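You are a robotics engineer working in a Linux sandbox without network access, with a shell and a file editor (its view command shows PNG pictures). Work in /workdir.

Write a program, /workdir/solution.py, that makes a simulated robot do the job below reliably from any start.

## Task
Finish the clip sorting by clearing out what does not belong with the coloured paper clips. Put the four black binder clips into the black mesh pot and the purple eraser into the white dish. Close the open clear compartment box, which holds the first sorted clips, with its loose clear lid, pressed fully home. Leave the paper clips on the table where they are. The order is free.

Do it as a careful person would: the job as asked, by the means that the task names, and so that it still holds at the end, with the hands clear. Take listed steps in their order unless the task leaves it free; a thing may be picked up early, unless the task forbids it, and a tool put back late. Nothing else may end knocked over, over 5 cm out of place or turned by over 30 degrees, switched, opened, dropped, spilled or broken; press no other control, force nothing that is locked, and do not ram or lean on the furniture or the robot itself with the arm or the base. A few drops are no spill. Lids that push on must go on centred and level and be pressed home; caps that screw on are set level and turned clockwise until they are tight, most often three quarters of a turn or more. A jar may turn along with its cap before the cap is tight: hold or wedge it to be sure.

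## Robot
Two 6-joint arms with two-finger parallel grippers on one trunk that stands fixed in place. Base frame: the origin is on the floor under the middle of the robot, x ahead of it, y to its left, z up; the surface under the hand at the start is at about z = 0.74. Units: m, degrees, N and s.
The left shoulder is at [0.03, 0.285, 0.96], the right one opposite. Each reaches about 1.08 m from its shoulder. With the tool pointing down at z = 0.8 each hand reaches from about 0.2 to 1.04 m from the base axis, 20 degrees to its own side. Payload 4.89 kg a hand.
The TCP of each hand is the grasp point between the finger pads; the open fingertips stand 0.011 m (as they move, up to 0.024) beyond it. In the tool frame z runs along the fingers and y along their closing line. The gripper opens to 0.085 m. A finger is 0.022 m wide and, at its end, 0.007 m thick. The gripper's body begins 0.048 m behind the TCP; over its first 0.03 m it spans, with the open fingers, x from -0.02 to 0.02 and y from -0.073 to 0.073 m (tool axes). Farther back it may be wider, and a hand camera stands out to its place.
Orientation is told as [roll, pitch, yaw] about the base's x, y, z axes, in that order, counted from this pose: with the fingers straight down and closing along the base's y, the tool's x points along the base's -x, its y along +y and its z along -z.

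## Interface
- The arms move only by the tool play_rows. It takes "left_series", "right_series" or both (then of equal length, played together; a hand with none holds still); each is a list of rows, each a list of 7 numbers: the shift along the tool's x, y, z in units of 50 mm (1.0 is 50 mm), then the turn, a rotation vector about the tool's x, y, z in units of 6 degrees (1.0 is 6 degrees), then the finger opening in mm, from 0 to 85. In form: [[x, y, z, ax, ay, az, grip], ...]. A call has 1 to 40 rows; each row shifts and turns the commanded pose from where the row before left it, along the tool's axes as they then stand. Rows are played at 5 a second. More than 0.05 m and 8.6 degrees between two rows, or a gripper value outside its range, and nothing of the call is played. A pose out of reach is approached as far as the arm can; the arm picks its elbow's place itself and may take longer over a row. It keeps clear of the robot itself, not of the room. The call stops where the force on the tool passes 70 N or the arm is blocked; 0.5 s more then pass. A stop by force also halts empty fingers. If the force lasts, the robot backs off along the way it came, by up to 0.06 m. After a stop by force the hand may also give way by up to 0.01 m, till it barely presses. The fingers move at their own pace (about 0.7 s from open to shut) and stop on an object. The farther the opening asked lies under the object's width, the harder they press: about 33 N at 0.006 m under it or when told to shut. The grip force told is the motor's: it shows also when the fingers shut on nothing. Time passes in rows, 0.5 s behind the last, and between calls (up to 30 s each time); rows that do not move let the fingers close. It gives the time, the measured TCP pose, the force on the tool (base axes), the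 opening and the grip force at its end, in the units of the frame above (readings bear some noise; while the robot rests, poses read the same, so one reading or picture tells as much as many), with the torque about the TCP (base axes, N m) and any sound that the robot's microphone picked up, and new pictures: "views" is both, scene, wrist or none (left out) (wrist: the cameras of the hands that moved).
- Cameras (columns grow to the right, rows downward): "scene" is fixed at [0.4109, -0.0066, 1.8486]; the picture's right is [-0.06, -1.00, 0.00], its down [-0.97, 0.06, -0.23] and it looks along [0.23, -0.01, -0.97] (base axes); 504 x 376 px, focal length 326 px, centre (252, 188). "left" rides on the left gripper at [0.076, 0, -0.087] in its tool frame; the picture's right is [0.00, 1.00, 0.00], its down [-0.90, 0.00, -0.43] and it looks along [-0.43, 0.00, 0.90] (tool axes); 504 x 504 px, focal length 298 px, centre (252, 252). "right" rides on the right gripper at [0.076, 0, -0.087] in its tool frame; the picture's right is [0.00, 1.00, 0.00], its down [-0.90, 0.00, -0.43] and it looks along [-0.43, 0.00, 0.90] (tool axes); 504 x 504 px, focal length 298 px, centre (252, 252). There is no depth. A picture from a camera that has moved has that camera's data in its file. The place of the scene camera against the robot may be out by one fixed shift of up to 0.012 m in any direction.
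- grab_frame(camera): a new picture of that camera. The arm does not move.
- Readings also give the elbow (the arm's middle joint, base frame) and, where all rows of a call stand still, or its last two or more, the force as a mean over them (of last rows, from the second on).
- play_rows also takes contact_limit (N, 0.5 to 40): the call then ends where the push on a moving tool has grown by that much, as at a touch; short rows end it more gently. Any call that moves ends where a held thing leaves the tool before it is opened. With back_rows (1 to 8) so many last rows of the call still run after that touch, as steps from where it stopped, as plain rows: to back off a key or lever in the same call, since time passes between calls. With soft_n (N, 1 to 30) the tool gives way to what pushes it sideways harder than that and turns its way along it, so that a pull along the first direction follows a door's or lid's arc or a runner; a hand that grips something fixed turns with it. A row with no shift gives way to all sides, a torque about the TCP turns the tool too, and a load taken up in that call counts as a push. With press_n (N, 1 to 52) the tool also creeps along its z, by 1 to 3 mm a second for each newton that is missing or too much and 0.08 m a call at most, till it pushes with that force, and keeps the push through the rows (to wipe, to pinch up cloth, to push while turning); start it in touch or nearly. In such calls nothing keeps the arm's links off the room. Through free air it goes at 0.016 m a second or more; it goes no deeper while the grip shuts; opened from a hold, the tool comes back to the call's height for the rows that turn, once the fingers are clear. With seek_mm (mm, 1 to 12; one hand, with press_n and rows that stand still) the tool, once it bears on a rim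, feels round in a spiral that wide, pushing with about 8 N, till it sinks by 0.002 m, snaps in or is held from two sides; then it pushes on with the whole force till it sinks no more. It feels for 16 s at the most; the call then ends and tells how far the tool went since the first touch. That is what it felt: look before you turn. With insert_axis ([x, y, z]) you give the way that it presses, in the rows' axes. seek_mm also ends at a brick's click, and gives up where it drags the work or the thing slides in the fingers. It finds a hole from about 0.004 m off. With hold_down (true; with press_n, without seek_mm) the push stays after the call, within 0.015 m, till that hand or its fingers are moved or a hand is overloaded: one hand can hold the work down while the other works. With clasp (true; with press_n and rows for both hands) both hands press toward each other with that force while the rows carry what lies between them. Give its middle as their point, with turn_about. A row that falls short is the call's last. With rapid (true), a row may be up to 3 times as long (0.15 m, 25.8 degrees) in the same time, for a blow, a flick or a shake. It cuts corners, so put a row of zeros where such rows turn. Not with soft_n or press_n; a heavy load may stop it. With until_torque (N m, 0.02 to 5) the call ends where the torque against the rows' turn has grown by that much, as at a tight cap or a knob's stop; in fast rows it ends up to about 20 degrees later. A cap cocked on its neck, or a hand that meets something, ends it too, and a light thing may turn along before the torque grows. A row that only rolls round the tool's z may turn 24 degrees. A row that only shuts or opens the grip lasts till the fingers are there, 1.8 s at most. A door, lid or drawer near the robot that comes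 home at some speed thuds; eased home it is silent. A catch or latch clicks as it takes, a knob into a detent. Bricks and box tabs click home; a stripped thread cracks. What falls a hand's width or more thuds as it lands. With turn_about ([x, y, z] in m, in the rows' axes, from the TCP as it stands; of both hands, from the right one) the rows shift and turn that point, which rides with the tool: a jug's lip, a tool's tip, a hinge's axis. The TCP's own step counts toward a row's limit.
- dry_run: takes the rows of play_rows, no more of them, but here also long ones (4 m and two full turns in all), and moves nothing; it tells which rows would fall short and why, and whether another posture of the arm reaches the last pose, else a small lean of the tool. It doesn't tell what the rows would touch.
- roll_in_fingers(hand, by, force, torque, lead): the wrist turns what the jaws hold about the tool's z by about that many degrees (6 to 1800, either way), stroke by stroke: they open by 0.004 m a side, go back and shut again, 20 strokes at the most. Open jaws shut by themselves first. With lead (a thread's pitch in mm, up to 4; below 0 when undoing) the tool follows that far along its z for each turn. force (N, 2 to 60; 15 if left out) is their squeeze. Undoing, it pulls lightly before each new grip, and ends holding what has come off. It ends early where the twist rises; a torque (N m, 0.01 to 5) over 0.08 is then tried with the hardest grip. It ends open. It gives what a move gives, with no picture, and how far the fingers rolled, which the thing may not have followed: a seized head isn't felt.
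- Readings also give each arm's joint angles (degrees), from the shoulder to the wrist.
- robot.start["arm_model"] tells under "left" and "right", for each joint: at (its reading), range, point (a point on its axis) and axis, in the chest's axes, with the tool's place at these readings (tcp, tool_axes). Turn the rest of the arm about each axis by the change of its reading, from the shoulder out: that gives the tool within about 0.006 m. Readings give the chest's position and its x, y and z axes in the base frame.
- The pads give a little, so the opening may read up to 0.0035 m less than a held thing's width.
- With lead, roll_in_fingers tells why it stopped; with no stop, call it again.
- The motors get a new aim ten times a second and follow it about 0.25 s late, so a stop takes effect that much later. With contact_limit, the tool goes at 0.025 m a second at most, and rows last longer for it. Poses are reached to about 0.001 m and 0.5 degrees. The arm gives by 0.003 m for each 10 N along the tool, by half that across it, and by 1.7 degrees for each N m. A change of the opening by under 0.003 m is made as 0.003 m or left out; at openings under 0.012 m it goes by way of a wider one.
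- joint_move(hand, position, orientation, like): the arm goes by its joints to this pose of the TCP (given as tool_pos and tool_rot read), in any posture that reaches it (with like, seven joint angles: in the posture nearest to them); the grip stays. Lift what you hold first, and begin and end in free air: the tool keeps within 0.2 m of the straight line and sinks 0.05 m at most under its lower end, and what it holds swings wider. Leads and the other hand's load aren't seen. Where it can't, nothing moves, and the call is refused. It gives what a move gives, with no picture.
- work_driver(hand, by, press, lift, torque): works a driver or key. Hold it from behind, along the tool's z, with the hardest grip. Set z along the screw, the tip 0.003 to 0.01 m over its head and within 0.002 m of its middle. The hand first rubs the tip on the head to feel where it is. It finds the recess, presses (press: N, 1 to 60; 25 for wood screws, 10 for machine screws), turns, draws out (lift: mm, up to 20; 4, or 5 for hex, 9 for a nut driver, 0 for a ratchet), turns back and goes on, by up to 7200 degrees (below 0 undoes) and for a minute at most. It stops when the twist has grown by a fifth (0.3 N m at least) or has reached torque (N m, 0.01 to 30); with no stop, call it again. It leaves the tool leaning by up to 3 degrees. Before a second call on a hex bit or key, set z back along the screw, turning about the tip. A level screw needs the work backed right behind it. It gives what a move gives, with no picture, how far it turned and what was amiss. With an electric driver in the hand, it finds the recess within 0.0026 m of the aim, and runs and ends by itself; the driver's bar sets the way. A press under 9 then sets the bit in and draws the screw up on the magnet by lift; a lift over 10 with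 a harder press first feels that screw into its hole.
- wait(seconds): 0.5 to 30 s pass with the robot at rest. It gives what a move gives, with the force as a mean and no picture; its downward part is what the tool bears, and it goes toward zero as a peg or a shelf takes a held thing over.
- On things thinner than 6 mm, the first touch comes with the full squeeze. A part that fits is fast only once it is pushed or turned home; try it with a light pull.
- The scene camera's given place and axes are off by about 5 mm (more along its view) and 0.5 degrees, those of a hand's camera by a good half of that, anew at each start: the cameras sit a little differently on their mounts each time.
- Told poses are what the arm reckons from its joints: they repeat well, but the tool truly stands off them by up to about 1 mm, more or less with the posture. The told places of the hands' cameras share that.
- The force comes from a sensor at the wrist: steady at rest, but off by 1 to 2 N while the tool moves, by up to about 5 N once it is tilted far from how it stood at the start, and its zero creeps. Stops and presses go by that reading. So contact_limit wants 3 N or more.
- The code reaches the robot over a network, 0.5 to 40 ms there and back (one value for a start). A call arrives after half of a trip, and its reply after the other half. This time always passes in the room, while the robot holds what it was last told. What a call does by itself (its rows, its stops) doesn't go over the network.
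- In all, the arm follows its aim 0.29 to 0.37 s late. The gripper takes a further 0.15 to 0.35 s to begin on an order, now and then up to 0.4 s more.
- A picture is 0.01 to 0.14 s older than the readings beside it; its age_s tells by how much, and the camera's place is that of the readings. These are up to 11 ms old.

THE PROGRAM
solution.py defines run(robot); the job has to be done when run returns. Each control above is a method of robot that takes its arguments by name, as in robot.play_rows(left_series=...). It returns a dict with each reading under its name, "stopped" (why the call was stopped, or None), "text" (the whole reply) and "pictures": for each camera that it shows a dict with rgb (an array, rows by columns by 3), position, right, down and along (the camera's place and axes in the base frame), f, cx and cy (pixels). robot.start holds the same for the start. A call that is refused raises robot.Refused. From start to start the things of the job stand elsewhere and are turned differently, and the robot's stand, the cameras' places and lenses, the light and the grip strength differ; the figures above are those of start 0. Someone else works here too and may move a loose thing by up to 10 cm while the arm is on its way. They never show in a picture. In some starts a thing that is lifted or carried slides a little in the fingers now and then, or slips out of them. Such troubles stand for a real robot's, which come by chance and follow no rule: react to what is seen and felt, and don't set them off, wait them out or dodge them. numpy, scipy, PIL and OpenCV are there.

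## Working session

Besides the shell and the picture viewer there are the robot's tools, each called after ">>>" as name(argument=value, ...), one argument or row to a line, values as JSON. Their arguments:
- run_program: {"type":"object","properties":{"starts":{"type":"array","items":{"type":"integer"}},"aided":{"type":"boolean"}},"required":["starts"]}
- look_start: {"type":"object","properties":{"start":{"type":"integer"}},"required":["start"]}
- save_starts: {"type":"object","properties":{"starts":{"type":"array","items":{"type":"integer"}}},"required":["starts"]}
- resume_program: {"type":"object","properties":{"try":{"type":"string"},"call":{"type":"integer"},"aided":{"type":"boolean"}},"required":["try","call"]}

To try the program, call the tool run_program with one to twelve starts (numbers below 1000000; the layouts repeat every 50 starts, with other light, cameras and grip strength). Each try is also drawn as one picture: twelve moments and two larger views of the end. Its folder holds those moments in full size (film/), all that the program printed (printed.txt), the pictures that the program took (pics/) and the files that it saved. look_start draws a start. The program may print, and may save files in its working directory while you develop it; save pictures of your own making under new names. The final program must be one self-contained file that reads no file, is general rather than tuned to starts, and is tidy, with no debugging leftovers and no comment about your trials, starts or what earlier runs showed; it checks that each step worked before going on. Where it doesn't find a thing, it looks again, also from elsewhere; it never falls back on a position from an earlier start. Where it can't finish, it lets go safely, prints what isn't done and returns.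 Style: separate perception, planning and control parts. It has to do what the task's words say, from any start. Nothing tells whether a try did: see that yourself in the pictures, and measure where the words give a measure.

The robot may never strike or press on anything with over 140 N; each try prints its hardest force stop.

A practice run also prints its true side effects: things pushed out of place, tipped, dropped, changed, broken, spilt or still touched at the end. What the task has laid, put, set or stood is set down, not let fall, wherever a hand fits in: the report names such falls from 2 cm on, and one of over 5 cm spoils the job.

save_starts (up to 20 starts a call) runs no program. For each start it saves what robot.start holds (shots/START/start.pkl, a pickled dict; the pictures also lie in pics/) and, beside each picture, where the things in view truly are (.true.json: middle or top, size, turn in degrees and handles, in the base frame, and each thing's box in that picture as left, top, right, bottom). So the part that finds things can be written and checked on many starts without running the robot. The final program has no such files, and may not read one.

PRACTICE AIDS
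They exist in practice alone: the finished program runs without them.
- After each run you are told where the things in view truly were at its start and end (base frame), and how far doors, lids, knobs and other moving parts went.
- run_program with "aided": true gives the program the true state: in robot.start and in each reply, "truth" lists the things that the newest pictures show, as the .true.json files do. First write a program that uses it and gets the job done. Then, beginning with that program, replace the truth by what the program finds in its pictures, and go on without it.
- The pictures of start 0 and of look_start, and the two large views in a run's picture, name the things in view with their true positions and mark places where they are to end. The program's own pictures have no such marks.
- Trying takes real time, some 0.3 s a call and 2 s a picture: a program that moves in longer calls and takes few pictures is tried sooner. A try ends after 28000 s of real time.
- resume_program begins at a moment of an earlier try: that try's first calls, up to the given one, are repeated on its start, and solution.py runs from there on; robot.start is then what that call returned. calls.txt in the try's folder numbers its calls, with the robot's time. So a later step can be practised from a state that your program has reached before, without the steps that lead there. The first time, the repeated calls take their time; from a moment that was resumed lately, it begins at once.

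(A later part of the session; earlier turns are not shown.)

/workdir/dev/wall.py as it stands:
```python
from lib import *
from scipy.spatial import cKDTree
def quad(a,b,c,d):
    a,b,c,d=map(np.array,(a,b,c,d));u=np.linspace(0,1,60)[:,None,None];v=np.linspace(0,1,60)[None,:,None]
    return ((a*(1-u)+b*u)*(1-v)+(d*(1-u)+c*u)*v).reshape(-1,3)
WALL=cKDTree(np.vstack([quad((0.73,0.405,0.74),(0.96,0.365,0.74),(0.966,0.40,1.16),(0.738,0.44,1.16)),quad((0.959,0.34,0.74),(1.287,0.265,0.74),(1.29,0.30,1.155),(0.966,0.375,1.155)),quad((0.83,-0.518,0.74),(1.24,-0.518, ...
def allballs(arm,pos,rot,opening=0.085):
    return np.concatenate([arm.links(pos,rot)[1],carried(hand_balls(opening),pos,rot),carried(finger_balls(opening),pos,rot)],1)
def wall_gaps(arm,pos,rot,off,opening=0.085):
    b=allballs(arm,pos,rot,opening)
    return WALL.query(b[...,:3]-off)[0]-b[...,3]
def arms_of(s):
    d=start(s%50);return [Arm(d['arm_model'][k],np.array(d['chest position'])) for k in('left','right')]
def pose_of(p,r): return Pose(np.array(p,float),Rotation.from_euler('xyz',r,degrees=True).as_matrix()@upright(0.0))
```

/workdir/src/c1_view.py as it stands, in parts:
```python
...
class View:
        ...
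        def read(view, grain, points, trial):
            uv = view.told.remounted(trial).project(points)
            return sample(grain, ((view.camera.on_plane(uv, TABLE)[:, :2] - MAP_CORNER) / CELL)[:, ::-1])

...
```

```bash
cd /workdir; cat > dev/carry.py <<'E'
import sys,re,ast,glob
for run in sorted(sum([glob.glob(f'runs/{a}*') for a in sys.argv[1:]],[])):
    L=open(run+'/log.txt').read().split('\n');out=[]
    for i,l in enumerate(L):
        if l.startswith('plan_path') and any(x.startswith('find_in_hand') for x in L[i-2:i]) and not any(x.startswith('SETB') for x in L[i-2:i]):
            p=ast.literal_eval(l[10:l.rindex(']')+1]);n=[x for x in L[i-2:i] if x.startswith('find_in_hand')][0][13]
            out.append(f"{n}{round(100*(max(q[2] for q in p)-0.74))}")
    print(run[5:],' '.join(out))
E
python3 dev/carry.py 018 021 024 | awk '{printf "%s;  ", $0; if (NR%2==0) print ""}'; n=$(grep -n "#323 " runs/021_start71/log.txt | cut -d: -f1); sed -n "$((n-17)),$((n))p" runs/021_start71/log.txt | grep -v truth | cut -c1-170;  n=$(grep -n "#175 " runs/021_start79/log.txt | cut -d: -f1); sed -n "$((n-17)),$((n))p" runs/021_start79/log.txt | grep -v truth | cut -c1-170; cat dev/t26.py | head -30
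```

```text
018_start60 l7 b15 b15 b15 b16 e8;  018_start61 l7 b15 b15 b14 b15 e8;  
018_start62 l7 b15 b15 b15 b15 e8;  018_start63 l7 b15 b15 b24 b15 e15 e24;  
018_start64 l7 b15 b15 b15 b15 e8;  018_start65 l6 b24 b15 b15 b15 e8;  
018_start66 l7 b14 b15 b14 b15 e8;  018_start67 l7 b15 b15 b15 b15 b14 b15 b15 e8;  
018_start68 b14 b14 b14 b16 e8 l7;  018_start69 l6 b14 b14 b15 b16 e8;  
021_start70 l6 b14 b14 b14 b15 e7 e8;  021_start71 l6 l6 l6 l6 b15 b15 b15 b16 e24 e24;  
021_start72 l7 b15 b15 b15 b15 e24;  021_start73 l15 b15 b15 b24 b15 e15 e15;  
021_start74 l7 b14 b15 b14 b15 e7 e8;  021_start75 l7 b15 b15 b14 b15 e8;  
021_start76 l7 b14 b14 b15 b15 e8;  021_start77 l15 b15 b15 b15 b15 e7 e8;  
021_start78 l7 l7 b15 b15 b15 b15 e8;  021_start79 l15 b15 b15 b15 b14 b15 e24 e15;  
024_start100 l7 b15 b15 b15 b15 e7 e8;  024_start101 ;  
024_start102 l6 b14 b15 b15 b15 e7 e8;  024_start103 l7 l7 b15 b15 b15 b16 e8;  
024_start104 l6 b15 b15 b15 b15 e8;  024_start106 l6 b15 b15 b15 b15 e8;  
024_start107 l6 l6 b15 b14 b14 b15 b16 e7 e8 e8;  024_start108 l7 b15 b15 b14 b15 e7 e8;  
024_start109 l6 b15 b14 b15 b15 e7 e8;  024_start110 l6 b14 b15 b15 b15 b16 e8;  
024_start111 l7 l6 l7 b15 b15 b14 b16 b15 e8 e8;  024_start112 l7 b15 b15 b15 b15 e8;  
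  #315 t763.0 r rows30  [0.7297, 0.2422, 0.8139] [0.3, -19.7, -17.4] w0.0851 F[0.7, -1.2, -0.3] M[0.14, 0.07, 0.03]  
  #316 pic right
find_again eraser 0.98 [0.7289, 0.2416, 0.746] [-17.1, 0.0, 0.0] moved [-3.7  1.   0. ] 0.0s
  #317 t765.0 r rows3  [0.7259, 0.2428, 0.7951] [0.0, -20.1, -17.3] w0.0376 F[0.9, -0.7, -0.4] M[0.07, 0.09, 0.01]  
  #318 t766.0 r rows1  [0.724, 0.2434, 0.7945] [0.1, -19.8, -17.3] w0.0376 F[0.7, -0.7, -0.4] M[0.08, 0.05, 0.02]  
  #319 t769.5 r rows14 {'contact_limit': 4.0} [0.7237, 0.2431, 0.7686] [0.2, -19.6, -17.3] w0.0376 F[0.7, -0.2, -0.5] M[-0.01, 0.07, 0.0]  
  #320 t771.2 r rows2  [0.7237, 0.2431, 0.7687] [0.2, -19.7, -17.4] w0.022 F[0.5, -0.2, -0.1] M[-0.02, 0.0, 0.01]  
  #321 t773.1 r rows6  [0.7238, 0.2432, 0.814] [0.2, -19.6, -17.3] w0.022 F[0.3, -0.5, -0.6] M[0.04, 0.01, 0.01]  
  #322 pic right
find_in_hand eraser 0.94 [0.7288, 0.2414, 0.791] [-17.1, 0.3, 0.0] slid [ 0.2 -0.4  0.3] [0.  0.3 0. ] 0.1s
plan_path [[0.71, 0.08, 0.98], [0.78, -0.09, 0.98], [0.91, -0.2, 0.82]] 0.1s
  #323 t776.3 r rows37  [0.7081, 0.0814, 0.9792] [3.1, -19.3, -26.1] w0.0129 F[0.9, -0.3, -1.0] M[0.0, 0.07, 0.0] stopped in row 13 (right hand): the held thing left the 
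find_again pot 0.85 [0.7412, -0.1565, 0.74] [0.0, 0.0, 0.0] moved [-0.3 -0.6  0. ] 0.1s
  #166 t383.9 r rows2  [0.743, -0.1475, 0.8376] [0.2, 0.0, 74.8] w0.0375 F[-0.2, -0.7, 0.4] M[0.09, -0.02, 0.0]  
  #167 t385.7 r rows6  [0.7429, -0.1474, 0.8839] [0.2, 0.0, 74.8] w0.0375 F[0.1, -0.5, 0.3] M[0.07, 0.01, -0.01]  
plan_pick eraser 0.99 [0.8352, 0.2218, 0.746] [-23.1, 0.0, 0.0] -> side -1.0 w0.062 c2.1/2.2 axis[ 0.2   0.46 -0.87] relay None slide None 0.3s
plan_path [[0.77, -0.04, 0.89], [0.81, 0.11, 0.89], [0.83, 0.22, 0.81]] 0.2s
  #168 t390.1 r rows17  [0.8336, 0.2186, 0.8085] [0.2, -29.9, 66.8] w0.0853 F[0.2, -0.6, 0.6] M[0.04, 0.05, 0.04]  
  #169 pic right
find_again eraser 0.98 [0.8349, 0.2207, 0.746] [-21.5, 0.0, 0.0] moved [-0.3 -1.1  0. ] 0.1s
  #170 t391.5 r rows3  [0.834, 0.2174, 0.7888] [0.1, -29.9, 68.3] w0.078 F[0.1, -0.3, 0.0] M[0.02, 0.05, 0.03]  
  #171 t394.7 r rows13 {'contact_limit': 4.0} [0.8337, 0.2175, 0.763] [0.1, -29.9, 68.3] w0.078 F[-0.3, 0.0, 0.3] M[-0.03, -0.02, -0.02]  
  #172 t396.3 r rows2  [0.8336, 0.2175, 0.7632] [0.1, -29.9, 68.3] w0.0624 F[-0.3, -0.3, 0.5] M[0.03, -0.03, -0.01]  
  #173 t398.1 r rows6  [0.8345, 0.2181, 0.8075] [0.2, -29.9, 68.3] w0.0624 F[-0.7, -0.7, -0.1] M[0.06, -0.05, -0.02]  
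  #174 pic right
find_in_hand eraser 0.93 [0.8377, 0.2205, 0.7903] [-21.1, -0.1, -0.6] slid [ 0.1 -2.2  0.2] [ 0.   0.6 -0.4] 0.1s
plan_path [[0.81, 0.06, 0.98], [0.87, -0.12, 0.98], [0.99, -0.23, 0.82]] 0.1s
  #175 t403.5 r rows37  [0.869, -0.1145, 0.9802] [-1.8, -14.7, 16.8] w0.0532 F[-0.3, -0.3, 0.5] M[-0.01, 0.0, 0.01] stopped in row 24 (right hand): the held thing left th
from wall import *
arms=arms_of(58);room,bare=pickle.load(open('runs/011_start58/map2.pkl','rb'));tm=TableMap(np.float32(room),np.float32(bare))
T=[t for t in true_things(58) if t.shape in(POT,DISH,BOX)];pot=[t for t in T if t.shape is POT][0]
rng=np.random.default_rng(0)
for k in range(24):
    sh,dl=(CLIP,into_pot) if k<18 else (ERASER,into_dish)
    a=rng.uniform(-1.7,1.9);y=rng.uniform(0,6.28);g=rng.choice([0,0,0.01,0.02])
    for d in np.arange(0.04,0.12,0.001):
        t=Thing(sh,sh.lying(pot.xy+d*np.array([np.cos(a),np.sin(a)]),y))
        P=t.points;P=(P[:,None]*np.linspace(0,1,9)[:,None,None,None]+P[None]*(1-np.linspace(0,1,9)[:,None,None,None])).reshape(-1,3)
        if np.linalg.norm(P[:,:2]-pot.xy,axis=1).min()>0.04+g:break
    sp=Space(tm,T+[t]);t0=time.time();p=plan_pick(arms,sp,t,dl);q=plan_transfer(arms,sp,t,dl)
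    print(sh.name,round(np.degrees(a)),'rel yaw',round(np.degrees(y-a))%360,g,'direct %.1f'%q.cost,q.grasp and q.grasp.width,'-> %.1f'%p.cost,p.grasp and (p.grasp.arm.side,p.grasp.pose.rot[:,2].round(2).tolist()),None if p.slide is None else p.slide.round(3),'%.1fs'%(time.time()-t0))
```

```bash
cd /workdir && ls && wc -l src/*.py && cat dev/build.sh && cat dev/trace.py && cat src/a_head.py src/b_models.py
```

```text
dev
pics
runs
shots
solution.py
src
start0
view
   19 src/a_head.py
  245 src/b_models.py
  190 src/c1_view.py
  245 src/c2_fit.py
   59 src/c3_table.py
  425 src/d_plan.py
  116 src/e_control.py
  361 src/f_job.py
 1660 total
#!/bin/bash
cd /workdir; cat src/[a-f]*.py $1 > solution.py; python3 -c "import solution" && wc -l solution.py


# ---- development trace (not part of the final program)
import time as _time, pickle as _pickle, warnings as _w
_w.filterwarnings('ignore','Gimbal')
_log=open('log.txt','w') if False else None
def _L(*a):
    global _log
    if _log is None: _log=open('log.txt','w')
    print(*a,file=_log,flush=True)
def _P(p): return f"{p.pos.round(4).tolist()} {Rotation.from_matrix(p.rot).as_euler('ZYX',degrees=True).round(1).tolist()}"
def _T(t): return 'None' if t is None else f"{t.shape.name} {t.score:.2f} {_P(t.pose)}"
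class _Spy:
    def __init__(s,robot): s.r=robot;s.start=robot.start;s.Refused=robot.Refused;s.n=0
    def play_rows(s,**k):
        r=s.r.play_rows(**k);s.n+=1;n='left' if 'left_series' in k else 'right'
        ex=[l for l in r['text'].split('\n') if 'heard' in l]
        _L(f"  #{s.n} t{r['time_s']} {n[0]} rows{len(k[n+'_series'])} { {a:b for a,b in k.items() if 'series' not in a} or ''} {r[n+'_tool_pos']} {r[n+'_tool_rot']} w{r[n+'_gripper_width']} F{r[n+'_contact_force']} M{r[n+'_moment']} {(r['stopped'] or '')[:90]} {ex or ''}")
        return r
    def grab_frame(s,**k):
        r=s.r.grab_frame(**k);s.n+=1;_L(f"  #{s.n} pic {k['camera']}")
        for t in r.get('truth',[]):
            if t['name'] in('binder clip','eraser','box lid','compartment box','pen pot','weighing dish') and _near(t,r['pictures'][k['camera']]): _L('      truth',t['name'],t['centre'],t.get('yaw'),t.get('tilt'))
        return r
def _near(t,p): return np.linalg.norm(np.array(t['centre'])-p['position'])<0.24
def _wrap(name,show):
    f=globals()[name]
    def g(*a,**k):
        t=_time.process_time();r=f(*a,**k);_L(name,show(r,*a),'%.1fs'%(_time.process_time()-t));return r
    globals()[name]=g
_wrap('mount_error',lambda r,*a:r.round(4).tolist())
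_wrap('find_again',lambda r,t,*a:_T(r)+(' moved %s'%((r.pose.pos-t.pose.pos)*1000).round(1) if r else ''))
_wrap('find_in_hand',lambda r,l,v:_T(Thing(r.shape,v.tool@r.pose,r.score))+' slid %s %s'%(((r.pose.pos-l.pose.pos)*1000).round(1),np.degrees(Rotation.from_matrix(r.pose.rot@l.pose.rot.T).as_rotvec()).round(1)))
_wrap('plan_pick',lambda r,arms,sp,t,*a:_T(t)+' -> '+('None' if r.grasp is None else f"side {r.grasp.arm.side} w{r.grasp.width} c{r.grasp.cost:.1f}/{r.cost:.1f} axis{r.grasp.pose.rot[:,2].round(2)} relay {r.relay_spot} slide {r.slide}"))
_wrap('lid_on_box',lambda r,*a:_T(r))
_wrap('eraser_lies_in',lambda r,*a:r)
_wrap('search',lambda r,sh,*a:sh.name+' '+str([(t.xy.round(2).tolist(),round(float(t.score),2)) for t in r]))
_wrap('plan_path',lambda r,*a:[p.pos.round(2).tolist() for p in r])
_ts=Job.take_stock
def _ts2(s,v):
    t=_time.process_time();_ts(s,v);_L('STOCK %.0fs'%(_time.process_time()-t),*['\n    '+_T(t) for t in s.space.things],'\n    alike',[(t.xy.round(2).tolist(),round(float(t.score),2)) for t in s.lookalikes],'in dish',s.eraser_in_dish,'out',s.clips_out)
    _pickle.dump((s.space.table.room.astype(np.float16),s.space.table.bare.astype(np.float16)),open(f'map{s.surveys}.pkl','wb'))
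    if s.surveys==1:_pickle.dump((s.space.table.room.astype(np.float16),s.space.table.bare,[h.mount_error for h in s.hands]),open('map.pkl','wb'))
Job.take_stock=_ts2
_rec=Job.recover
def _rec2(s,h):
    import sys
    if h is s.hands[0]: _L('SETBACK',sys.exc_info()[1])
    _rec(s,h)
Job.recover=_rec2
_run=run
def run(robot): _run(_Spy(robot))
"""Clip sorting: lid onto the box, binder clips into the pot, eraser into the dish.

The parts are: models (shapes of the things and of the hand), perception (pictures
to poses), planning (poses to grasps and paths), control (paths to robot calls) and
the job, which ties them together and checks every step.
Lengths are in metres and angles in radians, in the robot's base frame.
"""
import re
from contextlib import suppress
from copy import copy
from dataclasses import dataclass, field
from functools import cached_property, partial, reduce
from itertools import combinations, product

import cv2
import numpy as np
from scipy import ndimage, optimize
from scipy.spatial.transform import Rotation

# ======================================================================== models

TABLE = 0.74
UP = np.array([0.0, 0.0, 1.0])
FULL_OPENING = 0.085
CAMERA_IN_TOOL = np.array([0.076, 0.0, -0.087])


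def unit(v):
    return v / np.linalg.norm(v, axis=-1, keepdims=True)


def turn(rotvec):
    return Rotation.from_rotvec(rotvec).as_matrix()


def yawed(angle):
    return turn(np.multiply.outer(angle, UP))


def angle_between(a, b):
    return Rotation.from_matrix(a.T @ b).magnitude()


def box_distance(aside, above):
    """Signed distance to an upright solid, from how far a point is beside it and above it."""
    return np.hypot(aside.clip(0), above.clip(0)) + np.maximum(aside, above).clip(None, 0)


@dataclass
class Pose:
    """A place and the axes there, as the columns of rot."""
    pos: np.ndarray
    rot: np.ndarray

    def apply(self, points):
        return np.asarray(points) @ self.rot.T + self.pos

    def __matmul__(self, other):
        return Pose(self.apply(other.pos), self.rot @ other.rot)

    def inverse(self):
        return Pose(-self.rot.T @ self.pos, self.rot.T)

    def shifted(self, shift):
        return Pose(self.pos + shift, self.rot)

    def raised(self, height):
        return self.shifted(height * UP)


STILL = Pose(np.zeros(3), np.eye(3))


def cuboid(xs, ys, zs):
    return np.array(list(product(xs, ys, zs)))


def circle(radius, z, count=48, closed=False):
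    a = np.arange(count + closed) * 2 * np.pi / count
    return np.column_stack([radius * np.cos(a), radius * np.sin(a), np.full(len(a), z)])


def rectangle(length, width, z):
    return cuboid([-length / 2, length / 2], [-width / 2, width / 2], [z])[[0, 1, 3, 2, 0]]


def strokes(*polylines):
    """Start and end points of all the straight pieces of some lines."""
    return np.vstack([np.repeat(np.array(line, float), 2, axis=0)[1:-1] for line in polylines])


@dataclass
class Cue:
    """A part of a thing that shows in pictures: a convex solid by its corners, or thin lines as strokes."""
    evidence: str               # the View's map in which it stands out
    points: np.ndarray
    solid: bool = True
    weight: float = 1.0
    coarseness: float = 1.0     # widens the strip that is compared across its edges
    sleeve: bool = False        # a solid of which only the faces around the x axis show

    def shown_to(self, eye):
        if not self.sleeve:
            return self.points
        facing = (np.sign(self.points) * (eye - self.points))[:, 1:].max(1)
        return self.points[facing >= min(0, np.median(facing))]


@dataclass
class Grip:
    """Where a thing can be pinched, in its own frame."""
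    point: tuple
    axis: tuple
    width: float
    cost: float = 0.0


@dataclass(eq=False)
class Shape:
    """A kind of thing, in its own frame."""
    name: str
    points: np.ndarray          # corners that span it
    cues: list
    posts: list                 # (point, radius) of upright cylinders that cover it
    yaws: np.ndarray            # the turns on the table that are worth telling apart
    least_score: float = 0.6    # how well the cues must fit for the thing to count as seen
    rests: list = field(default_factory=lambda: [np.eye(3)])   # the ways it can lie, likeliest first
    grips: list = field(default_factory=list)
    uniform: bool = False       # its first cue fills its outline evenly

    def lying(self, xy, yaw, rest=0):
        rot = yawed(yaw) @ self.rests[rest]
        return Pose(np.array([*xy, TABLE - (self.points @ rot[2]).min()]), rot)

    def settled(self, pose):
        """The way of lying on the table that is nearest to a pose."""
        rest = np.argmax([abs(pose.rot[2] @ rest[2]) for rest in self.rests])
        ahead = pose.rot @ self.rests[rest][0]
        return self.lying(pose.pos[:2], np.arctan2(ahead[1], ahead[0]), rest)


POT_RADIUS, POT_INNER_RADIUS, POT_HEIGHT = 0.040, 0.037, 0.098
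DISH_RADIUS, DISH_HEIGHT = 0.039, 0.025
DISH_PROFILE = ([0.021, DISH_RADIUS], [0.003, DISH_HEIGHT])     # radii and heights of its inner face
BOX_LENGTH, BOX_WIDTH, BOX_HEIGHT = 0.093, 0.055, 0.021
LID_LENGTH, LID_WIDTH, LID_HEIGHT = 0.097, 0.059, 0.006
LID_DEPTH = 0.0048              # of the hollow under its top
LID_HOME = 0.017                # height of the underside of a lid that is pressed home
CLIP_COUNT = 4

CLIP_BODY = np.vstack([cuboid([-0.009], [-0.016, 0.016], [-0.008, 0.008]),
                       cuboid([0.011], [-0.016, 0.016], [-0.003, 0.003])])
CLIP_HANDLES = strokes([(0.018, -0.0055, 0), (0.038, -0.006, 0), (0.041, -0.003, 0),
                        (0.041, 0.003, 0), (0.038, 0.006, 0), (0.018, 0.0055, 0)])
CLIP = Shape(
    "binder clip", np.vstack([CLIP_BODY, cuboid([0.042], [-0.006, 0.006], [-0.001, 0.001])]),
    cues=[Cue("colourless", CLIP_BODY), Cue("black", CLIP_BODY, weight=0.5),
          Cue("wiry", CLIP_HANDLES, solid=False, weight=0.7)],
    posts=[((0, -0.006, 0), 0.013), ((0, 0.006, 0), 0.013), ((0.033, 0, 0), 0.009)],
    yaws=np.radians(np.arange(0, 360, 15)),
    rests=[turn([0, 0.14, 0]), turn([0, -np.pi / 2, 0]), turn([np.pi / 2, 0, 0])],
    grips=[Grip((0.002, 0, 0), (0, 1, 0), 0.032), Grip((-0.004, 0, 0), (0, 0, 1), 0.016)],
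    uniform=True)
ERASER = Shape(
    "eraser", cuboid([-0.031, 0.031], [-0.011, 0.011], [-0.006, 0.006]),
    cues=[Cue("purple", cuboid([-0.029, 0.006], [-0.0105, 0.0105], [-0.006, 0.006]), sleeve=True),
          Cue("purple_or_white", cuboid([-0.029, 0.031], [-0.0105, 0.0105], [-0.006, 0.006]))],
    posts=[((x, 0, 0), 0.014) for x in (-0.02, 0, 0.02)],
    yaws=CLIP.yaws,
    rests=[np.eye(3), turn([np.pi / 2, 0, 0])],
    grips=[Grip((0, 0, 0), (0, 1, 0), 0.022), Grip((0, 0, 0), (0, 0, 1), 0.012),
           Grip((-0.01, 0, 0), (0, 1, 0), 0.022, cost=0.4), Grip((0.01, 0, 0), (0, 1, 0), 0.022, cost=0.4),
           Grip((0, 0, 0), (1, 0, 0), 0.062, cost=1.0)])
POT = Shape(
    "pot", np.vstack([circle(POT_RADIUS, 0, 12), circle(POT_RADIUS, POT_HEIGHT, 12)]),
    cues=[Cue("colourless", strokes(circle(0.039, POT_HEIGHT - 0.002, closed=True)), solid=False, coarseness=2.0),
          Cue("black", circle(0.041, 0.005), weight=0.5)],
    posts=[((0, 0, 0), POT_RADIUS)], yaws=np.zeros(1), least_score=0.5)
DISH = Shape(
    "dish", np.vstack([circle(0.022, 0, 12), circle(DISH_RADIUS, DISH_HEIGHT, 12)]),
    cues=[Cue("white", np.vstack([circle(0.021, 0), circle(0.04, DISH_HEIGHT - 0.0015)]))],
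    posts=[((0, 0, 0), DISH_RADIUS)], yaws=np.zeros(1))
BOX = Shape(
    "box", np.vstack([rectangle(BOX_LENGTH, BOX_WIDTH, z)[:4] for z in (0, BOX_HEIGHT)]),
    cues=[Cue("light_lines", strokes(rectangle(0.0915, 0.0538, 0.02)), solid=False),
          Cue("light_lines", np.vstack([cuboid([-0.044, 0.044], [0], [0.02]),
                                        cuboid([-0.0153, 0.0153], [-0.025, 0.025], [0.02])]), solid=False),
          Cue("light_lines", strokes(rectangle(0.09, 0.052, 0.001)), solid=False, weight=0.5)],
    posts=[(point, 0.018) for point in cuboid([-0.032, 0, 0.032], [-0.013, 0.013], [0])]
    + [(point, 0.008) for point in cuboid([-0.042, 0.042], [-0.023, 0.023], [0])],
    yaws=np.radians(np.arange(0, 180, 4)))
LID = Shape(
    "lid", np.vstack([rectangle(LID_LENGTH, LID_WIDTH, z)[:4] for z in (0, LID_HEIGHT)]),
    cues=[Cue("light_lines", strokes(rectangle(0.0948, 0.0572, z)), solid=False) for z in (0.005, 0.001)],
    posts=BOX.posts, yaws=BOX.yaws)


@dataclass(eq=False)
class Thing:
    shape: Shape
    pose: Pose
    score: float = 0.0

    @property
    def xy(self):
        return self.pose.pos[:2]

    @property
    def points(self):
        return self.pose.apply(self.shape.points)

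    def distance(self, other):
        return np.linalg.norm(self.xy - other.xy)

    def offset(self, other):
        """How far any of its points is from the same point of the thing in another pose."""
        return np.linalg.norm(self.points - other.points, axis=1).max()

    def posts(self):
        """Rows of x, y, radius and top."""
        top = self.points[:, 2].max()
        return [[*self.pose.apply(point)[:2], radius, top] for point, radius in self.shape.posts]


def tip_reach(opening):
    """How far the fingertips stand beyond the TCP: they swing on links as they close."""
    return np.sqrt(0.0575 ** 2 - (opening / 2 - 0.0056) ** 2) - 0.033


def hand_blocks(opening):
    """Corners of convex blocks that make up what the hand's camera sees of the hand."""
    half, tip = opening / 2, tip_reach(opening)
    pad = cuboid([-0.0115, 0.0115], [half, half + 0.0095], [tip - 0.04, tip + 0.0005])
    links = np.vstack([cuboid([-0.015, 0.015], [half + 0.005, half + 0.012], [tip - 0.036]),
                       cuboid([-0.015, 0.015], [half + 0.028], [tip - 0.045]),
                       cuboid([-0.02, 0.02], [0.006, 0.064 + half / 4], [-0.066])])
    palm = cuboid([0, 0.025], [-0.045, 0.045], [-0.075, -0.054])
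    return [pad, pad * [1, -1, 1], links, links * [1, -1, 1], palm]


def finger_balls(opening):
    """Rows of x, y, z and radius that cover the fingers' ends, in the tool frame."""
    half, tip = opening / 2, tip_reach(opening)
    pads = [(x, half + 0.004, tip - back, 0.004) for x in (-0.007, 0.007) for back in (0.004, 0.018, 0.032)]
    one = np.array(pads + [(0, half + 0.007, tip - back, 0.007) for back in (0.012, 0.026)])
    return np.vstack([one, one * [1, -1, 1, 1]])


def tips_depth(rot, opening):
    """How far the lowest point of the fingers lies under the TCP."""
    balls = finger_balls(opening)
    return (balls[:, 3] - balls[:, :3] @ rot[2]).max()


def hand_balls(opening):
    """Rows of x, y, z and radius that cover the rest of the hand and its camera."""
    half, tip = opening / 2, tip_reach(opening)
    knuckle, crank = np.array([half + 0.016, tip - 0.052]), np.array([0.05 + half / 5, -0.07])
    one = np.array([(0, *point, 0.015) for point in np.linspace(knuckle, crank, 3)])
    middle = [(0, 0, -0.07, 0.028), (0, 0, -0.1, 0.04), (0, 0, -0.14, 0.04), (0, 0, -0.19, 0.045),
              (0.078, 0, -0.102, 0.03), (0.055, 0, -0.13, 0.03)]
    return np.vstack([one, one * [1, -1, 1, 1], middle])
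```

```bash
cd /workdir && cat src/c1_view.py src/c2_fit.py
```

```text
# ==================================================================== perception

CELL = 0.002                                # size of a pixel in maps of the table
MAP_CORNER, MAP_SIZE = np.array([0.1, -0.8]), (600, 800)
MAP_POINTS = np.dstack([*(MAP_CORNER[:, None, None] + CELL * np.indices(MAP_SIZE)), np.full(MAP_SIZE, TABLE)])


def blur(image, sigma):
    return cv2.GaussianBlur(np.float32(image), (0, 0), sigma)


def sample(image, uv):
    """Values of an image between its pixels; zero outside it."""
    rows = np.float32(uv).reshape(-1, uv.shape[-2], 2)
    return cv2.remap(image, rows, None, cv2.INTER_LINEAR).reshape(uv.shape[:-1])


def ramp(values, start, end):
    return np.clip((values - start) / (end - start), 0, 1)


def disc(radius):
    return cv2.getStructuringElement(cv2.MORPH_ELLIPSE, (2 * round(radius) + 1,) * 2)


@dataclass
class Camera:
    """A pinhole camera; its axes are the picture's right, its down and the line of sight."""
    pose: Pose
    focal: float
    centre: np.ndarray

    def project(self, points):
        local = (points - self.pose.pos) @ self.pose.rot
        return self.centre + self.focal * local[..., :2] / np.maximum(local[..., 2:], 1e-3)

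    def on_plane(self, uv, height):
        ray = ((uv - self.centre) / self.focal) @ self.pose.rot[:, :2].T + self.pose.rot[:, 2]
        return self.pose.pos + ray * (height - self.pose.pos[2]) / np.minimum(ray[..., 2:], -0.05)

    def scale(self, point):
        """Pixels to the metre at a point."""
        return self.focal / max((point - self.pose.pos) @ self.pose.rot[:, 2], 0.03)

    def remounted(self, error):
        """The camera as it truly sits, given the shift and turn of its mount."""
        return Camera(self.pose @ Pose(error[:3], turn(error[3:])), self.focal, self.centre)


class View:
    """A picture from a hand's camera."""

    def __init__(self, picture, tool, opening):
        axes = np.column_stack([picture["right"], picture["down"], picture["along"]])
        self.told = Camera(Pose(np.array(picture["position"]), Rotation.from_matrix(axes).as_matrix()),
                           picture["f"], np.array([picture["cx"], picture["cy"]]) - 0.5)
        self.camera, self.tool, self.opening = self.told, tool, opening
        self.rgb = np.asarray(picture["rgb"], np.uint8)

    def corrected(self, mount_error):
        self.camera = self.told.remounted(mount_error)
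        self.__dict__.pop("clear", None)
        return self

    def silhouette(self, points):
        mask = np.zeros(self.rgb.shape[:2], np.uint8)
        return cv2.fillConvexPoly(mask, cv2.convexHull(np.int32(self.camera.project(points).round())), 1) > 0

    @cached_property
    def clear(self):
        """1 where the hand itself is not in the way."""
        hand = np.any([self.silhouette(self.tool.apply(block)) for block in hand_blocks(self.opening)], axis=0)
        return np.float32(~ndimage.binary_dilation(hand, iterations=2))

    def without(self, *things):
        """The same view, with what some things cover of it left out."""
        mask = np.zeros(self.rgb.shape[:2], np.uint8)
        for thing in things:
            for cue in thing.shape.cues:
                uv = np.int32(self.camera.project(thing.pose.apply(cue.points)).round())
                if cue.solid:
                    cv2.fillConvexPoly(mask, cv2.convexHull(uv), 1)
                else:
                    cv2.polylines(mask, list(uv.reshape(-1, 2, 2)), False, 1)
        view = copy(self)
        view.clear = self.clear * (1 - cv2.dilate(mask, disc(3)))
        return view

    def from_above(self, image, points=MAP_POINTS):
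        """An image laid out on a grid of points."""
        return sample(image, self.camera.project(points))

    @cached_property
    def pixels_per_mm(self):
        return self.camera.scale(self.camera.on_plane(self.camera.centre, TABLE)) / 1000

    @property
    def low(self):
        return blur(self.rgb, 0.6).min(2)

    @property
    def high(self):
        return blur(self.rgb, 0.6).max(2)

    def _relative(self, tone):
        """A tone over its usual level on the table nearby."""
        step = max(round(6 * self.pixels_per_mm), 3)
        coarse, clear = tone[step // 2::step, step // 2::step], self.clear[step // 2::step, step // 2::step] > 0
        coarse = np.where(clear, coarse, np.percentile(coarse[clear], 60))
        return tone / (5 + cv2.resize(np.float32(cv2.medianBlur(np.uint8(coarse), 31)), tone.shape[::-1]))

    def _ridges(self, image, operation):
        return cv2.morphologyEx(image, operation, disc(max(2.5 * self.pixels_per_mm, 2)))

    @property
    def brightness(self):
        high = self.high
        return high / np.median(high[self.clear > 0])

    @cached_property
    def colourless(self):
        return ramp(self._relative(self.high - self.low), 0.75, 0.25)

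    @cached_property
    def black(self):
        return self.colourless * ramp(self.brightness, 1.0, 0.6)

    @cached_property
    def white(self):
        return ramp(self.low / (self.high + 5), 0.58, 0.76) * ramp(self.brightness, 0.55, 0.9)

    @cached_property
    def purple(self):
        red, green, blue = np.moveaxis(blur(self.rgb, 0.8), 2, 0)
        return ramp((red - green) / (blue + 20), -0.04, 0.04) * ramp((blue - green) / (blue + 20), 0.05, 0.3)

    @cached_property
    def purple_or_white(self):
        return np.maximum(self.purple, self.white)

    @cached_property
    def light_lines(self):
        return np.tanh(self._ridges(self.low, cv2.MORPH_TOPHAT) / 35)

    @cached_property
    def wiry(self):
        return np.maximum(self.light_lines, np.tanh(5 * self._ridges(self.brightness, cv2.MORPH_BLACKHAT)))

    def grain(self, sigma):
        """The table's texture at one scale, seen from above, and where it is in sight."""
        seen = self.from_above(cv2.erode(self.clear, disc(6), borderValue=0))
        shade = seen * self.from_above(np.log(np.float32(self.rgb[..., :2]).mean(2) + 10))
        fine, coarse = (blur(shade, s) / (blur(seen, s) + 1e-4) for s in (sigma, 3 * sigma))
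        return np.tanh((fine - coarse) / 0.02) * seen, seen


def likeness(first, second, sigma):
    """Local correlation of two views' grain."""
    (a, a_seen), (b, b_seen) = first, second
    both = a_seen * b_seen
    power = np.sqrt(blur(a * a * both, sigma) * blur(b * b * both, sigma)) + 0.01
    return both * (blur(both, sigma) > 0.6) * blur(a * b * both, sigma) / power


def mount_error(views):
    """How a camera sits off its told place: the error that makes its views of the table agree."""
    spread = np.array([0.003] * 3 + [0.005] * 3)
    error = np.zeros(6)
    for sigma in (3.5, 2.0, 1.2, 0.9):
        grains = [view.corrected(error).grain(sigma) for view in views]
        pairs = []
        for (a, first), (b, second) in combinations(zip(views, grains), 2):
            weight = likeness(first, second, 4 + 3 * sigma)[::4, ::4] - 0.2
            if (weight > 0).any():
                pairs.append((a, b, first[0], second[0], MAP_POINTS[::4, ::4][weight > 0], weight[weight > 0]))

        def read(view, grain, points, trial):
            uv = view.told.remounted(trial).project(points)
            return sample(grain, ((view.camera.on_plane(uv, TABLE)[:, :2] - MAP_CORNER) / CELL)[:, ::-1])

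        def misfit(trial):
            return np.concatenate([weight * (read(a, first, points, trial) - read(b, second, points, trial))
                                   for a, b, first, second, points, weight in pairs] + [trial / spread])

        def slopes(trial):
            return np.column_stack([(misfit(trial + d) - misfit(trial - d)) / (2 * d.sum())
                                    for d in np.diag(spread / 5)])

        error = optimize.least_squares(misfit, error, slopes, x_scale=spread, max_nfev=6).x
    return error


# Offsets across an edge or a thin line, and the weights of what is seen there.
EDGE_PROFILE = np.array([(-0.004, -0.002, -0.0007, 0.0007, 0.002, 0.004), (0.25, 0.35, 0.4, -0.4, -0.35, -0.25)])
LINE_PROFILE = np.array([(-0.0025, -0.0005, 0, 0.0005, 0.0025), (-0.4, 0.25, 0.5, 0.25, -0.4)])
STENCIL_REACH = 40                          # in cells


def probes(cue, pose, camera, count=64):
    """Pixels across the cue's edges or lines, and the weights that make a contrast of what they show."""
    uv = camera.project(pose.apply(cue.shown_to((camera.pose.pos - pose.pos) @ pose.rot)))
    if cue.solid:
        starts = uv[cv2.convexHull(np.float32(uv), returnPoints=False)[:, 0]]
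        steps = np.roll(starts, -1, axis=0) - starts
    else:
        starts, steps = uv[::2], uv[1::2] - uv[::2]
    lengths = np.hypot(*steps.T) + 1e-9
    ends = lengths.cumsum()
    travelled = (np.arange(count) + 0.5) * ends[-1] / count
    piece = np.searchsorted(ends, travelled)
    along = steps[piece] / lengths[piece, None]
    spots = starts[piece] + along * (travelled - ends[piece] + lengths[piece])[:, None]
    offsets, weights = EDGE_PROFILE if cue.solid else LINE_PROFILE
    offsets = offsets * cue.coarseness * max(camera.scale(pose.apply(cue.points[0])), 1000)
    return spots + offsets[:, None, None] * along[:, ::-1] * [1, -1], weights


def agreement(shape, pose, views, shifts=np.zeros((1, 3)), enough=0.3):
    """How much of the shape's cues shows with enough contrast, for each of some small shifts of the pose."""
    contrast = seen = np.zeros(len(shifts))
    for view, cue in product(views, shape.cues):
        uv, weights = probes(cue, pose, view.camera)
        middle = pose.apply(cue.points).mean(0)
        uv = uv + (view.camera.project(middle + shifts) - view.camera.project(middle))[:, None, None]
        clear = sample(view.clear, uv).min(1)
        shown = np.tanh(weights @ sample(getattr(view, cue.evidence), uv) / enough)
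        contrast = contrast + cue.weight * (clear * shown).mean(1)
        seen = seen + cue.weight * clear.mean(1)
    return contrast / np.maximum(seen, 0.6 * sum(cue.weight for cue in shape.cues))


def refine(shape, pose, views, freedoms, stiffness=0.0, evaluations=150):
    """The best pose nearby. Each freedom is a typical shift and turn about the thing's origin."""
    def moved(amounts):
        step = amounts @ freedoms
        return Pose(pose.pos + step[:3], turn(step[3:]) @ pose.rot)

    def misfit(amounts):
        return stiffness * amounts @ amounts - agreement(shape, moved(amounts), views, enough=1.0)[0]

    simplex = np.vstack([np.zeros(len(freedoms)), np.eye(len(freedoms))])
    result = optimize.minimize(misfit, simplex[0], method="Nelder-Mead",
                               options=dict(initial_simplex=simplex, maxfev=evaluations, xatol=0.03, fatol=1e-3))
    return Thing(shape, moved(result.x), agreement(shape, moved(result.x), views)[0])


def sliding(shape, step):
    """The freedoms of a thing that lies on the table."""
    freedoms = np.diag([step, step, 0, 0, 0, step / np.linalg.norm(shape.points[:, :2], axis=1).max()])
    return freedoms[[0, 1, 5] if len(shape.yaws) > 1 else [0, 1]]


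def vetted(thing, views):
    """Caps the score of an evenly filled shape by how much its inside stands out from its surroundings."""
    if thing.shape.uniform and views:
        cue, inside, around = thing.shape.cues[0], [], []
        for view in views:
            outline, scale = np.uint8(view.silhouette(thing.pose.apply(cue.points))), view.camera.scale(thing.pose.pos)
            ring = cv2.dilate(outline, disc(0.009 * scale)) - cv2.dilate(outline, disc(0.003 * scale))
            inside += list(getattr(view, cue.evidence)[view.clear * cv2.erode(outline, disc(0.0015 * scale)) > 0])
            around += list(getattr(view, cue.evidence)[view.clear * ring > 0])
        thing.score = min(thing.score, np.mean(inside or 0) - np.mean(around or 0) + 0.05)
    return thing


def showing(views, shape, pose, count=3):
    """The views that show most of a thing at a pose, and largest."""
    shares = np.array([sample(view.clear, view.camera.project(pose.apply(shape.points))).mean() for view in views])
    worth = shares ** 3 * [view.camera.scale(pose.pos) for view in views]
    return [views[i] for i in np.argsort(-worth)[:count] if shares[i] > 0.2 and worth[i] > 0.3 * worth.max()]


def corroborated(thing, views):
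    """Scores a fit by the three views that show it best, each of which may be out by a little."""
    if len(views) > 1 and thing.score > 0.35:
        shifts = cuboid(*[np.linspace(-0.002, 0.002, 9)] * 2, [0])
        scores = [vetted(Thing(thing.shape, thing.pose, agreement(thing.shape, thing.pose, [view], shifts).max()), [view])
                  .score for view in showing(views, thing.shape, thing.pose, 6)]
        thing.score = np.mean(sorted(scores + [0.4] * 3)[-3:])
    return thing


def stencil(cue, pose):
    """What a cue looks like from straight above, as a filter for maps of the table."""
    overhead = Camera(Pose(100 * UP, np.array([[0.0, 1, 0], [1, 0, 0], [0, 0, -1]])), 100 / CELL, STENCIL_REACH)
    uv, weights = probes(cue, pose, overhead, 256)
    uv = (uv + uv.mean(0)) / 2
    kernel = np.zeros((2 * STENCIL_REACH + 1,) * 2, np.float32)
    np.add.at(kernel, tuple(np.int32(uv.round()).T[::-1]), cue.weight * weights / 256)
    return blur(kernel, 0.7)


def likely_spots(shape, views, window, count):
    """The places in a window of the table where the shape's plan fits best, each with its turns, best first."""
    points, maps = MAP_POINTS[window], []
    for cue in shape.cues:
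        heights = shape.lying((0, 0), 0).apply(cue.points)[:, 2]
        level = points + UP * (0.3 * heights.min() + 0.7 * heights.max() - TABLE)
        seen = sum(view.from_above(view.clear, level) for view in views)
        maps.append(sum(view.from_above(view.clear * getattr(view, cue.evidence), level) for view in views)
                    / np.maximum(seen, 1))
    stencils = np.array([[stencil(cue, shape.lying((0, 0), yaw)) for cue in shape.cues] for yaw in shape.yaws])
    correlate = partial(cv2.filter2D, ddepth=-1, borderType=cv2.BORDER_CONSTANT)
    best = reduce(np.maximum, (sum(correlate(image, kernel=kernel) for image, kernel in zip(maps, kernels))
                               for kernels in stencils))
    peaks = np.argwhere((best == cv2.dilate(best, disc(8))) & (best > 0.02))
    peaks = peaks[np.argsort(-best[tuple(peaks.T)])[:count]]
    padded, size = np.pad(maps, [(0, 0), (STENCIL_REACH,) * 2, (STENCIL_REACH,) * 2]), stencils.shape[-1]
    fits = [(stencils * padded[:, i:i + size, j:j + size]).sum((1, 2, 3)) for i, j in peaks]
    return [(points[i, j, :2], shape.yaws[np.argsort(-fit)]) for (i, j), fit in zip(peaks, fits)]


def best_at(shape, xy, yaws, views, rest=0):
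    """The best fit of a shape about a spot."""
    views = showing(views, shape, shape.lying(xy, yaws[0]))
    shifts = cuboid(*[np.linspace(-0.009, 0.009, 13)] * 2, [0])
    rough = []
    for yaw in yaws:
        pose = shape.lying(xy, yaw, rest)
        scores = agreement(shape, pose, views, shifts)
        rough.append(Thing(shape, pose.shifted(shifts[scores.argmax()]), scores.max()))
    rough.sort(key=lambda thing: -thing.score)
    if rough[0].score < 0.5 * shape.least_score:
        return rough[0]
    return max((vetted(refine(shape, thing.pose, views, sliding(shape, 0.001)), views) for thing in rough[:2]),
               key=lambda thing: thing.score)


def best_rest(shape, xy, yaws, views):
    """The best fit about a spot; the rarer ways of lying are tried where the usual one fits only in part."""
    best = best_at(shape, xy, yaws, views)
    if 0.6 * shape.least_score < best.score < 0.85:
        others = [best_at(shape, best.xy, yaws, views, rest) for rest in range(1, len(shape.rests))]
        best = max([best, *others], key=lambda thing: thing.score + 0.05 * (thing is best))
    return best


def search(shape, views, count, near=None, reach=0.14):
    """Things of a shape in the views, best first: anywhere, or about a place."""
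    window = np.s_[:, :]
    if near is not None:
        first, last = np.int32((near - MAP_CORNER + [[-reach - 0.05], [reach + 0.05]]) / CELL).clip(0)
        window = np.s_[first[0]:last[0], first[1]:last[1]]
    found = [corroborated(best_rest(shape, xy, yaws if shape.grips else yaws[:6], views), views)
             for xy, yaws in likely_spots(shape, views, window, count)]
    distinct = []
    for thing in sorted(found, key=lambda thing: -thing.score):
        if thing.score > shape.least_score and all(thing.distance(other) > 0.02 for other in distinct):
            distinct.append(thing)
    return distinct


def propped_lids(yaw):
    """Places and axes, in the box's frame, of a lid that slopes from its rim to the table or lies on top of it.

    On top, the side that overhangs sinks until the hollow of the lid meets the rim.
    """
    x, y, _ = cuboid(np.arange(-0.099, 0.1, 0.003), np.arange(-0.081, 0.082, 0.003), [0]).T
    beyond = np.column_stack([abs(x) - BOX_LENGTH / 2, abs(y) - BOX_WIDTH / 2])
    out = beyond.max(1).clip(0)
    downhill = np.eye(3)[np.where(out > 0, beyond.argmax(1), 1)] * np.sign(np.column_stack([x, y, 0 * x]))
    reach = abs(downhill @ yawed(yaw)) @ [LID_LENGTH / 2, LID_WIDTH / 2, 0]
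    sunk = LID_DEPTH / (BOX_WIDTH - abs(y).clip(0, 0.02)) * ramp(abs(y), 0.001, 0.005)
    slope = np.where(out > 0, np.arctan2(BOX_HEIGHT - 0.001, out + reach), sunk)
    pos = np.column_stack([x, y, BOX_HEIGHT - 0.0015 - out * np.tan(slope)])
    rot = turn(slope[:, None] * np.cross(UP, downhill)) @ yawed(yaw)
    return pos[out <= reach], rot[out <= reach]


def lid_on_box(box, views):
    """The best fit of a lid that has fallen onto the box."""
    near = showing(views, BOX, box.pose, 6)
    lines = [np.tanh(3 * blur(view.clear * view.light_lines, 0.001 * view.camera.scale(box.pose.pos))) for view in near]
    corners = rectangle(0.095, 0.057, LID_HEIGHT / 2)
    outline = np.linspace(corners[:-1], corners[1:], 8, endpoint=False).reshape(-1, 3)
    rough = []
    for pos, rot in map(propped_lids, LID.yaws):
        points = box.pose.apply(outline @ rot.transpose(0, 2, 1) + pos[:, None])
        scores = sum((view.from_above(image, points).mean(1) for view, image in zip(near, lines)), np.zeros(len(pos)))
        rough += [Thing(LID, box.pose @ Pose(pos[i], rot[i]), scores[i]) for i in np.argsort(-scores)[:60]]
    rough.sort(key=lambda lid: -lid.score)
    fits = []
    while rough and len(fits) < 8:
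        fits.append(refine(LID, rough[0].pose, near, np.diag([0.0015] * 3 + [0.05, 0.03, 0.03]), 0.005, 400))
        rough = [lid for lid in rough if lid.offset(rough[0]) > 0.008]
    return corroborated(max(fits, key=lambda fit: fit.score), views)


def find_again(thing, views, others):
    """A known thing where it was, or else where it has been moved to; None if the views do not show it."""
    shape = thing.shape
    views = [view.without(*others) for view in views]
    there = showing(views, shape, thing.pose)
    stayed = max((vetted(refine(shape, thing.pose.shifted(shift), there, sliding(shape, 0.001)), there)
                  for shift in best_shifts(thing, there, np.eye(3)[:2])), key=lambda fit: fit.score)
    if stayed.score > 0.8:
        return stayed
    moved = [fit for fit in search(shape, views, 4, near=thing.xy) if fit.score > stayed.score + 0.08]
    if moved:
        return moved[0]
    return stayed if stayed.score > shape.least_score - 0.08 else None


def best_shifts(thing, views, axes, reach=0.008):
    """No shift, and the one along the given axes that makes a thing fit best."""
    steps = np.linspace(-reach, reach, 17)
    shifts = np.array(list(product(steps, repeat=len(axes)))) @ axes
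    return [np.zeros(3), shifts[agreement(thing.shape, thing.pose, views, shifts).argmax()]]


def eraser_lies_in(dish, views):
    """Whether the eraser's sleeve shows in the dish, with nothing of it to speak of beyond the rim."""
    offsets = cuboid(*[np.arange(-0.06, 0.06, 0.001)] * 2, [0])
    points = dish.pose.pos + 0.029 * UP + offsets
    inside = np.linalg.norm(offsets, axis=1) < DISH_RADIUS
    for view in showing(views, DISH, dish.pose):
        purple = view.from_above(view.clear * view.purple, points) > 0.5
        if purple[inside].sum() > max(200, 3 * purple[~inside].sum()):
            return True
    return False


def find_in_hand(load, view):
    """How a held thing sits in the fingers now: it can slide along the pads and turn between them."""
    x, y, z = view.tool.rot.T
    held = Thing(load.shape, view.tool @ load.pose)
    none = np.zeros(3)
    freedoms = np.array([[*(0.002 * x), *none], [*(0.001 * y), *none], [*(0.0007 * z), *none],
                         [*none, *(0.02 * y)], [*none, *(0.01 * z)]])
    fits = [refine(held.shape, held.pose.shifted(shift), [view], freedoms, stiffness=0.002, evaluations=250)
            for shift in best_shifts(held, [view], x[None], reach=0.012)]
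    best = max(fits, key=lambda fit: fit.score)
    return Thing(load.shape, view.tool.inverse() @ best.pose, best.score)
```

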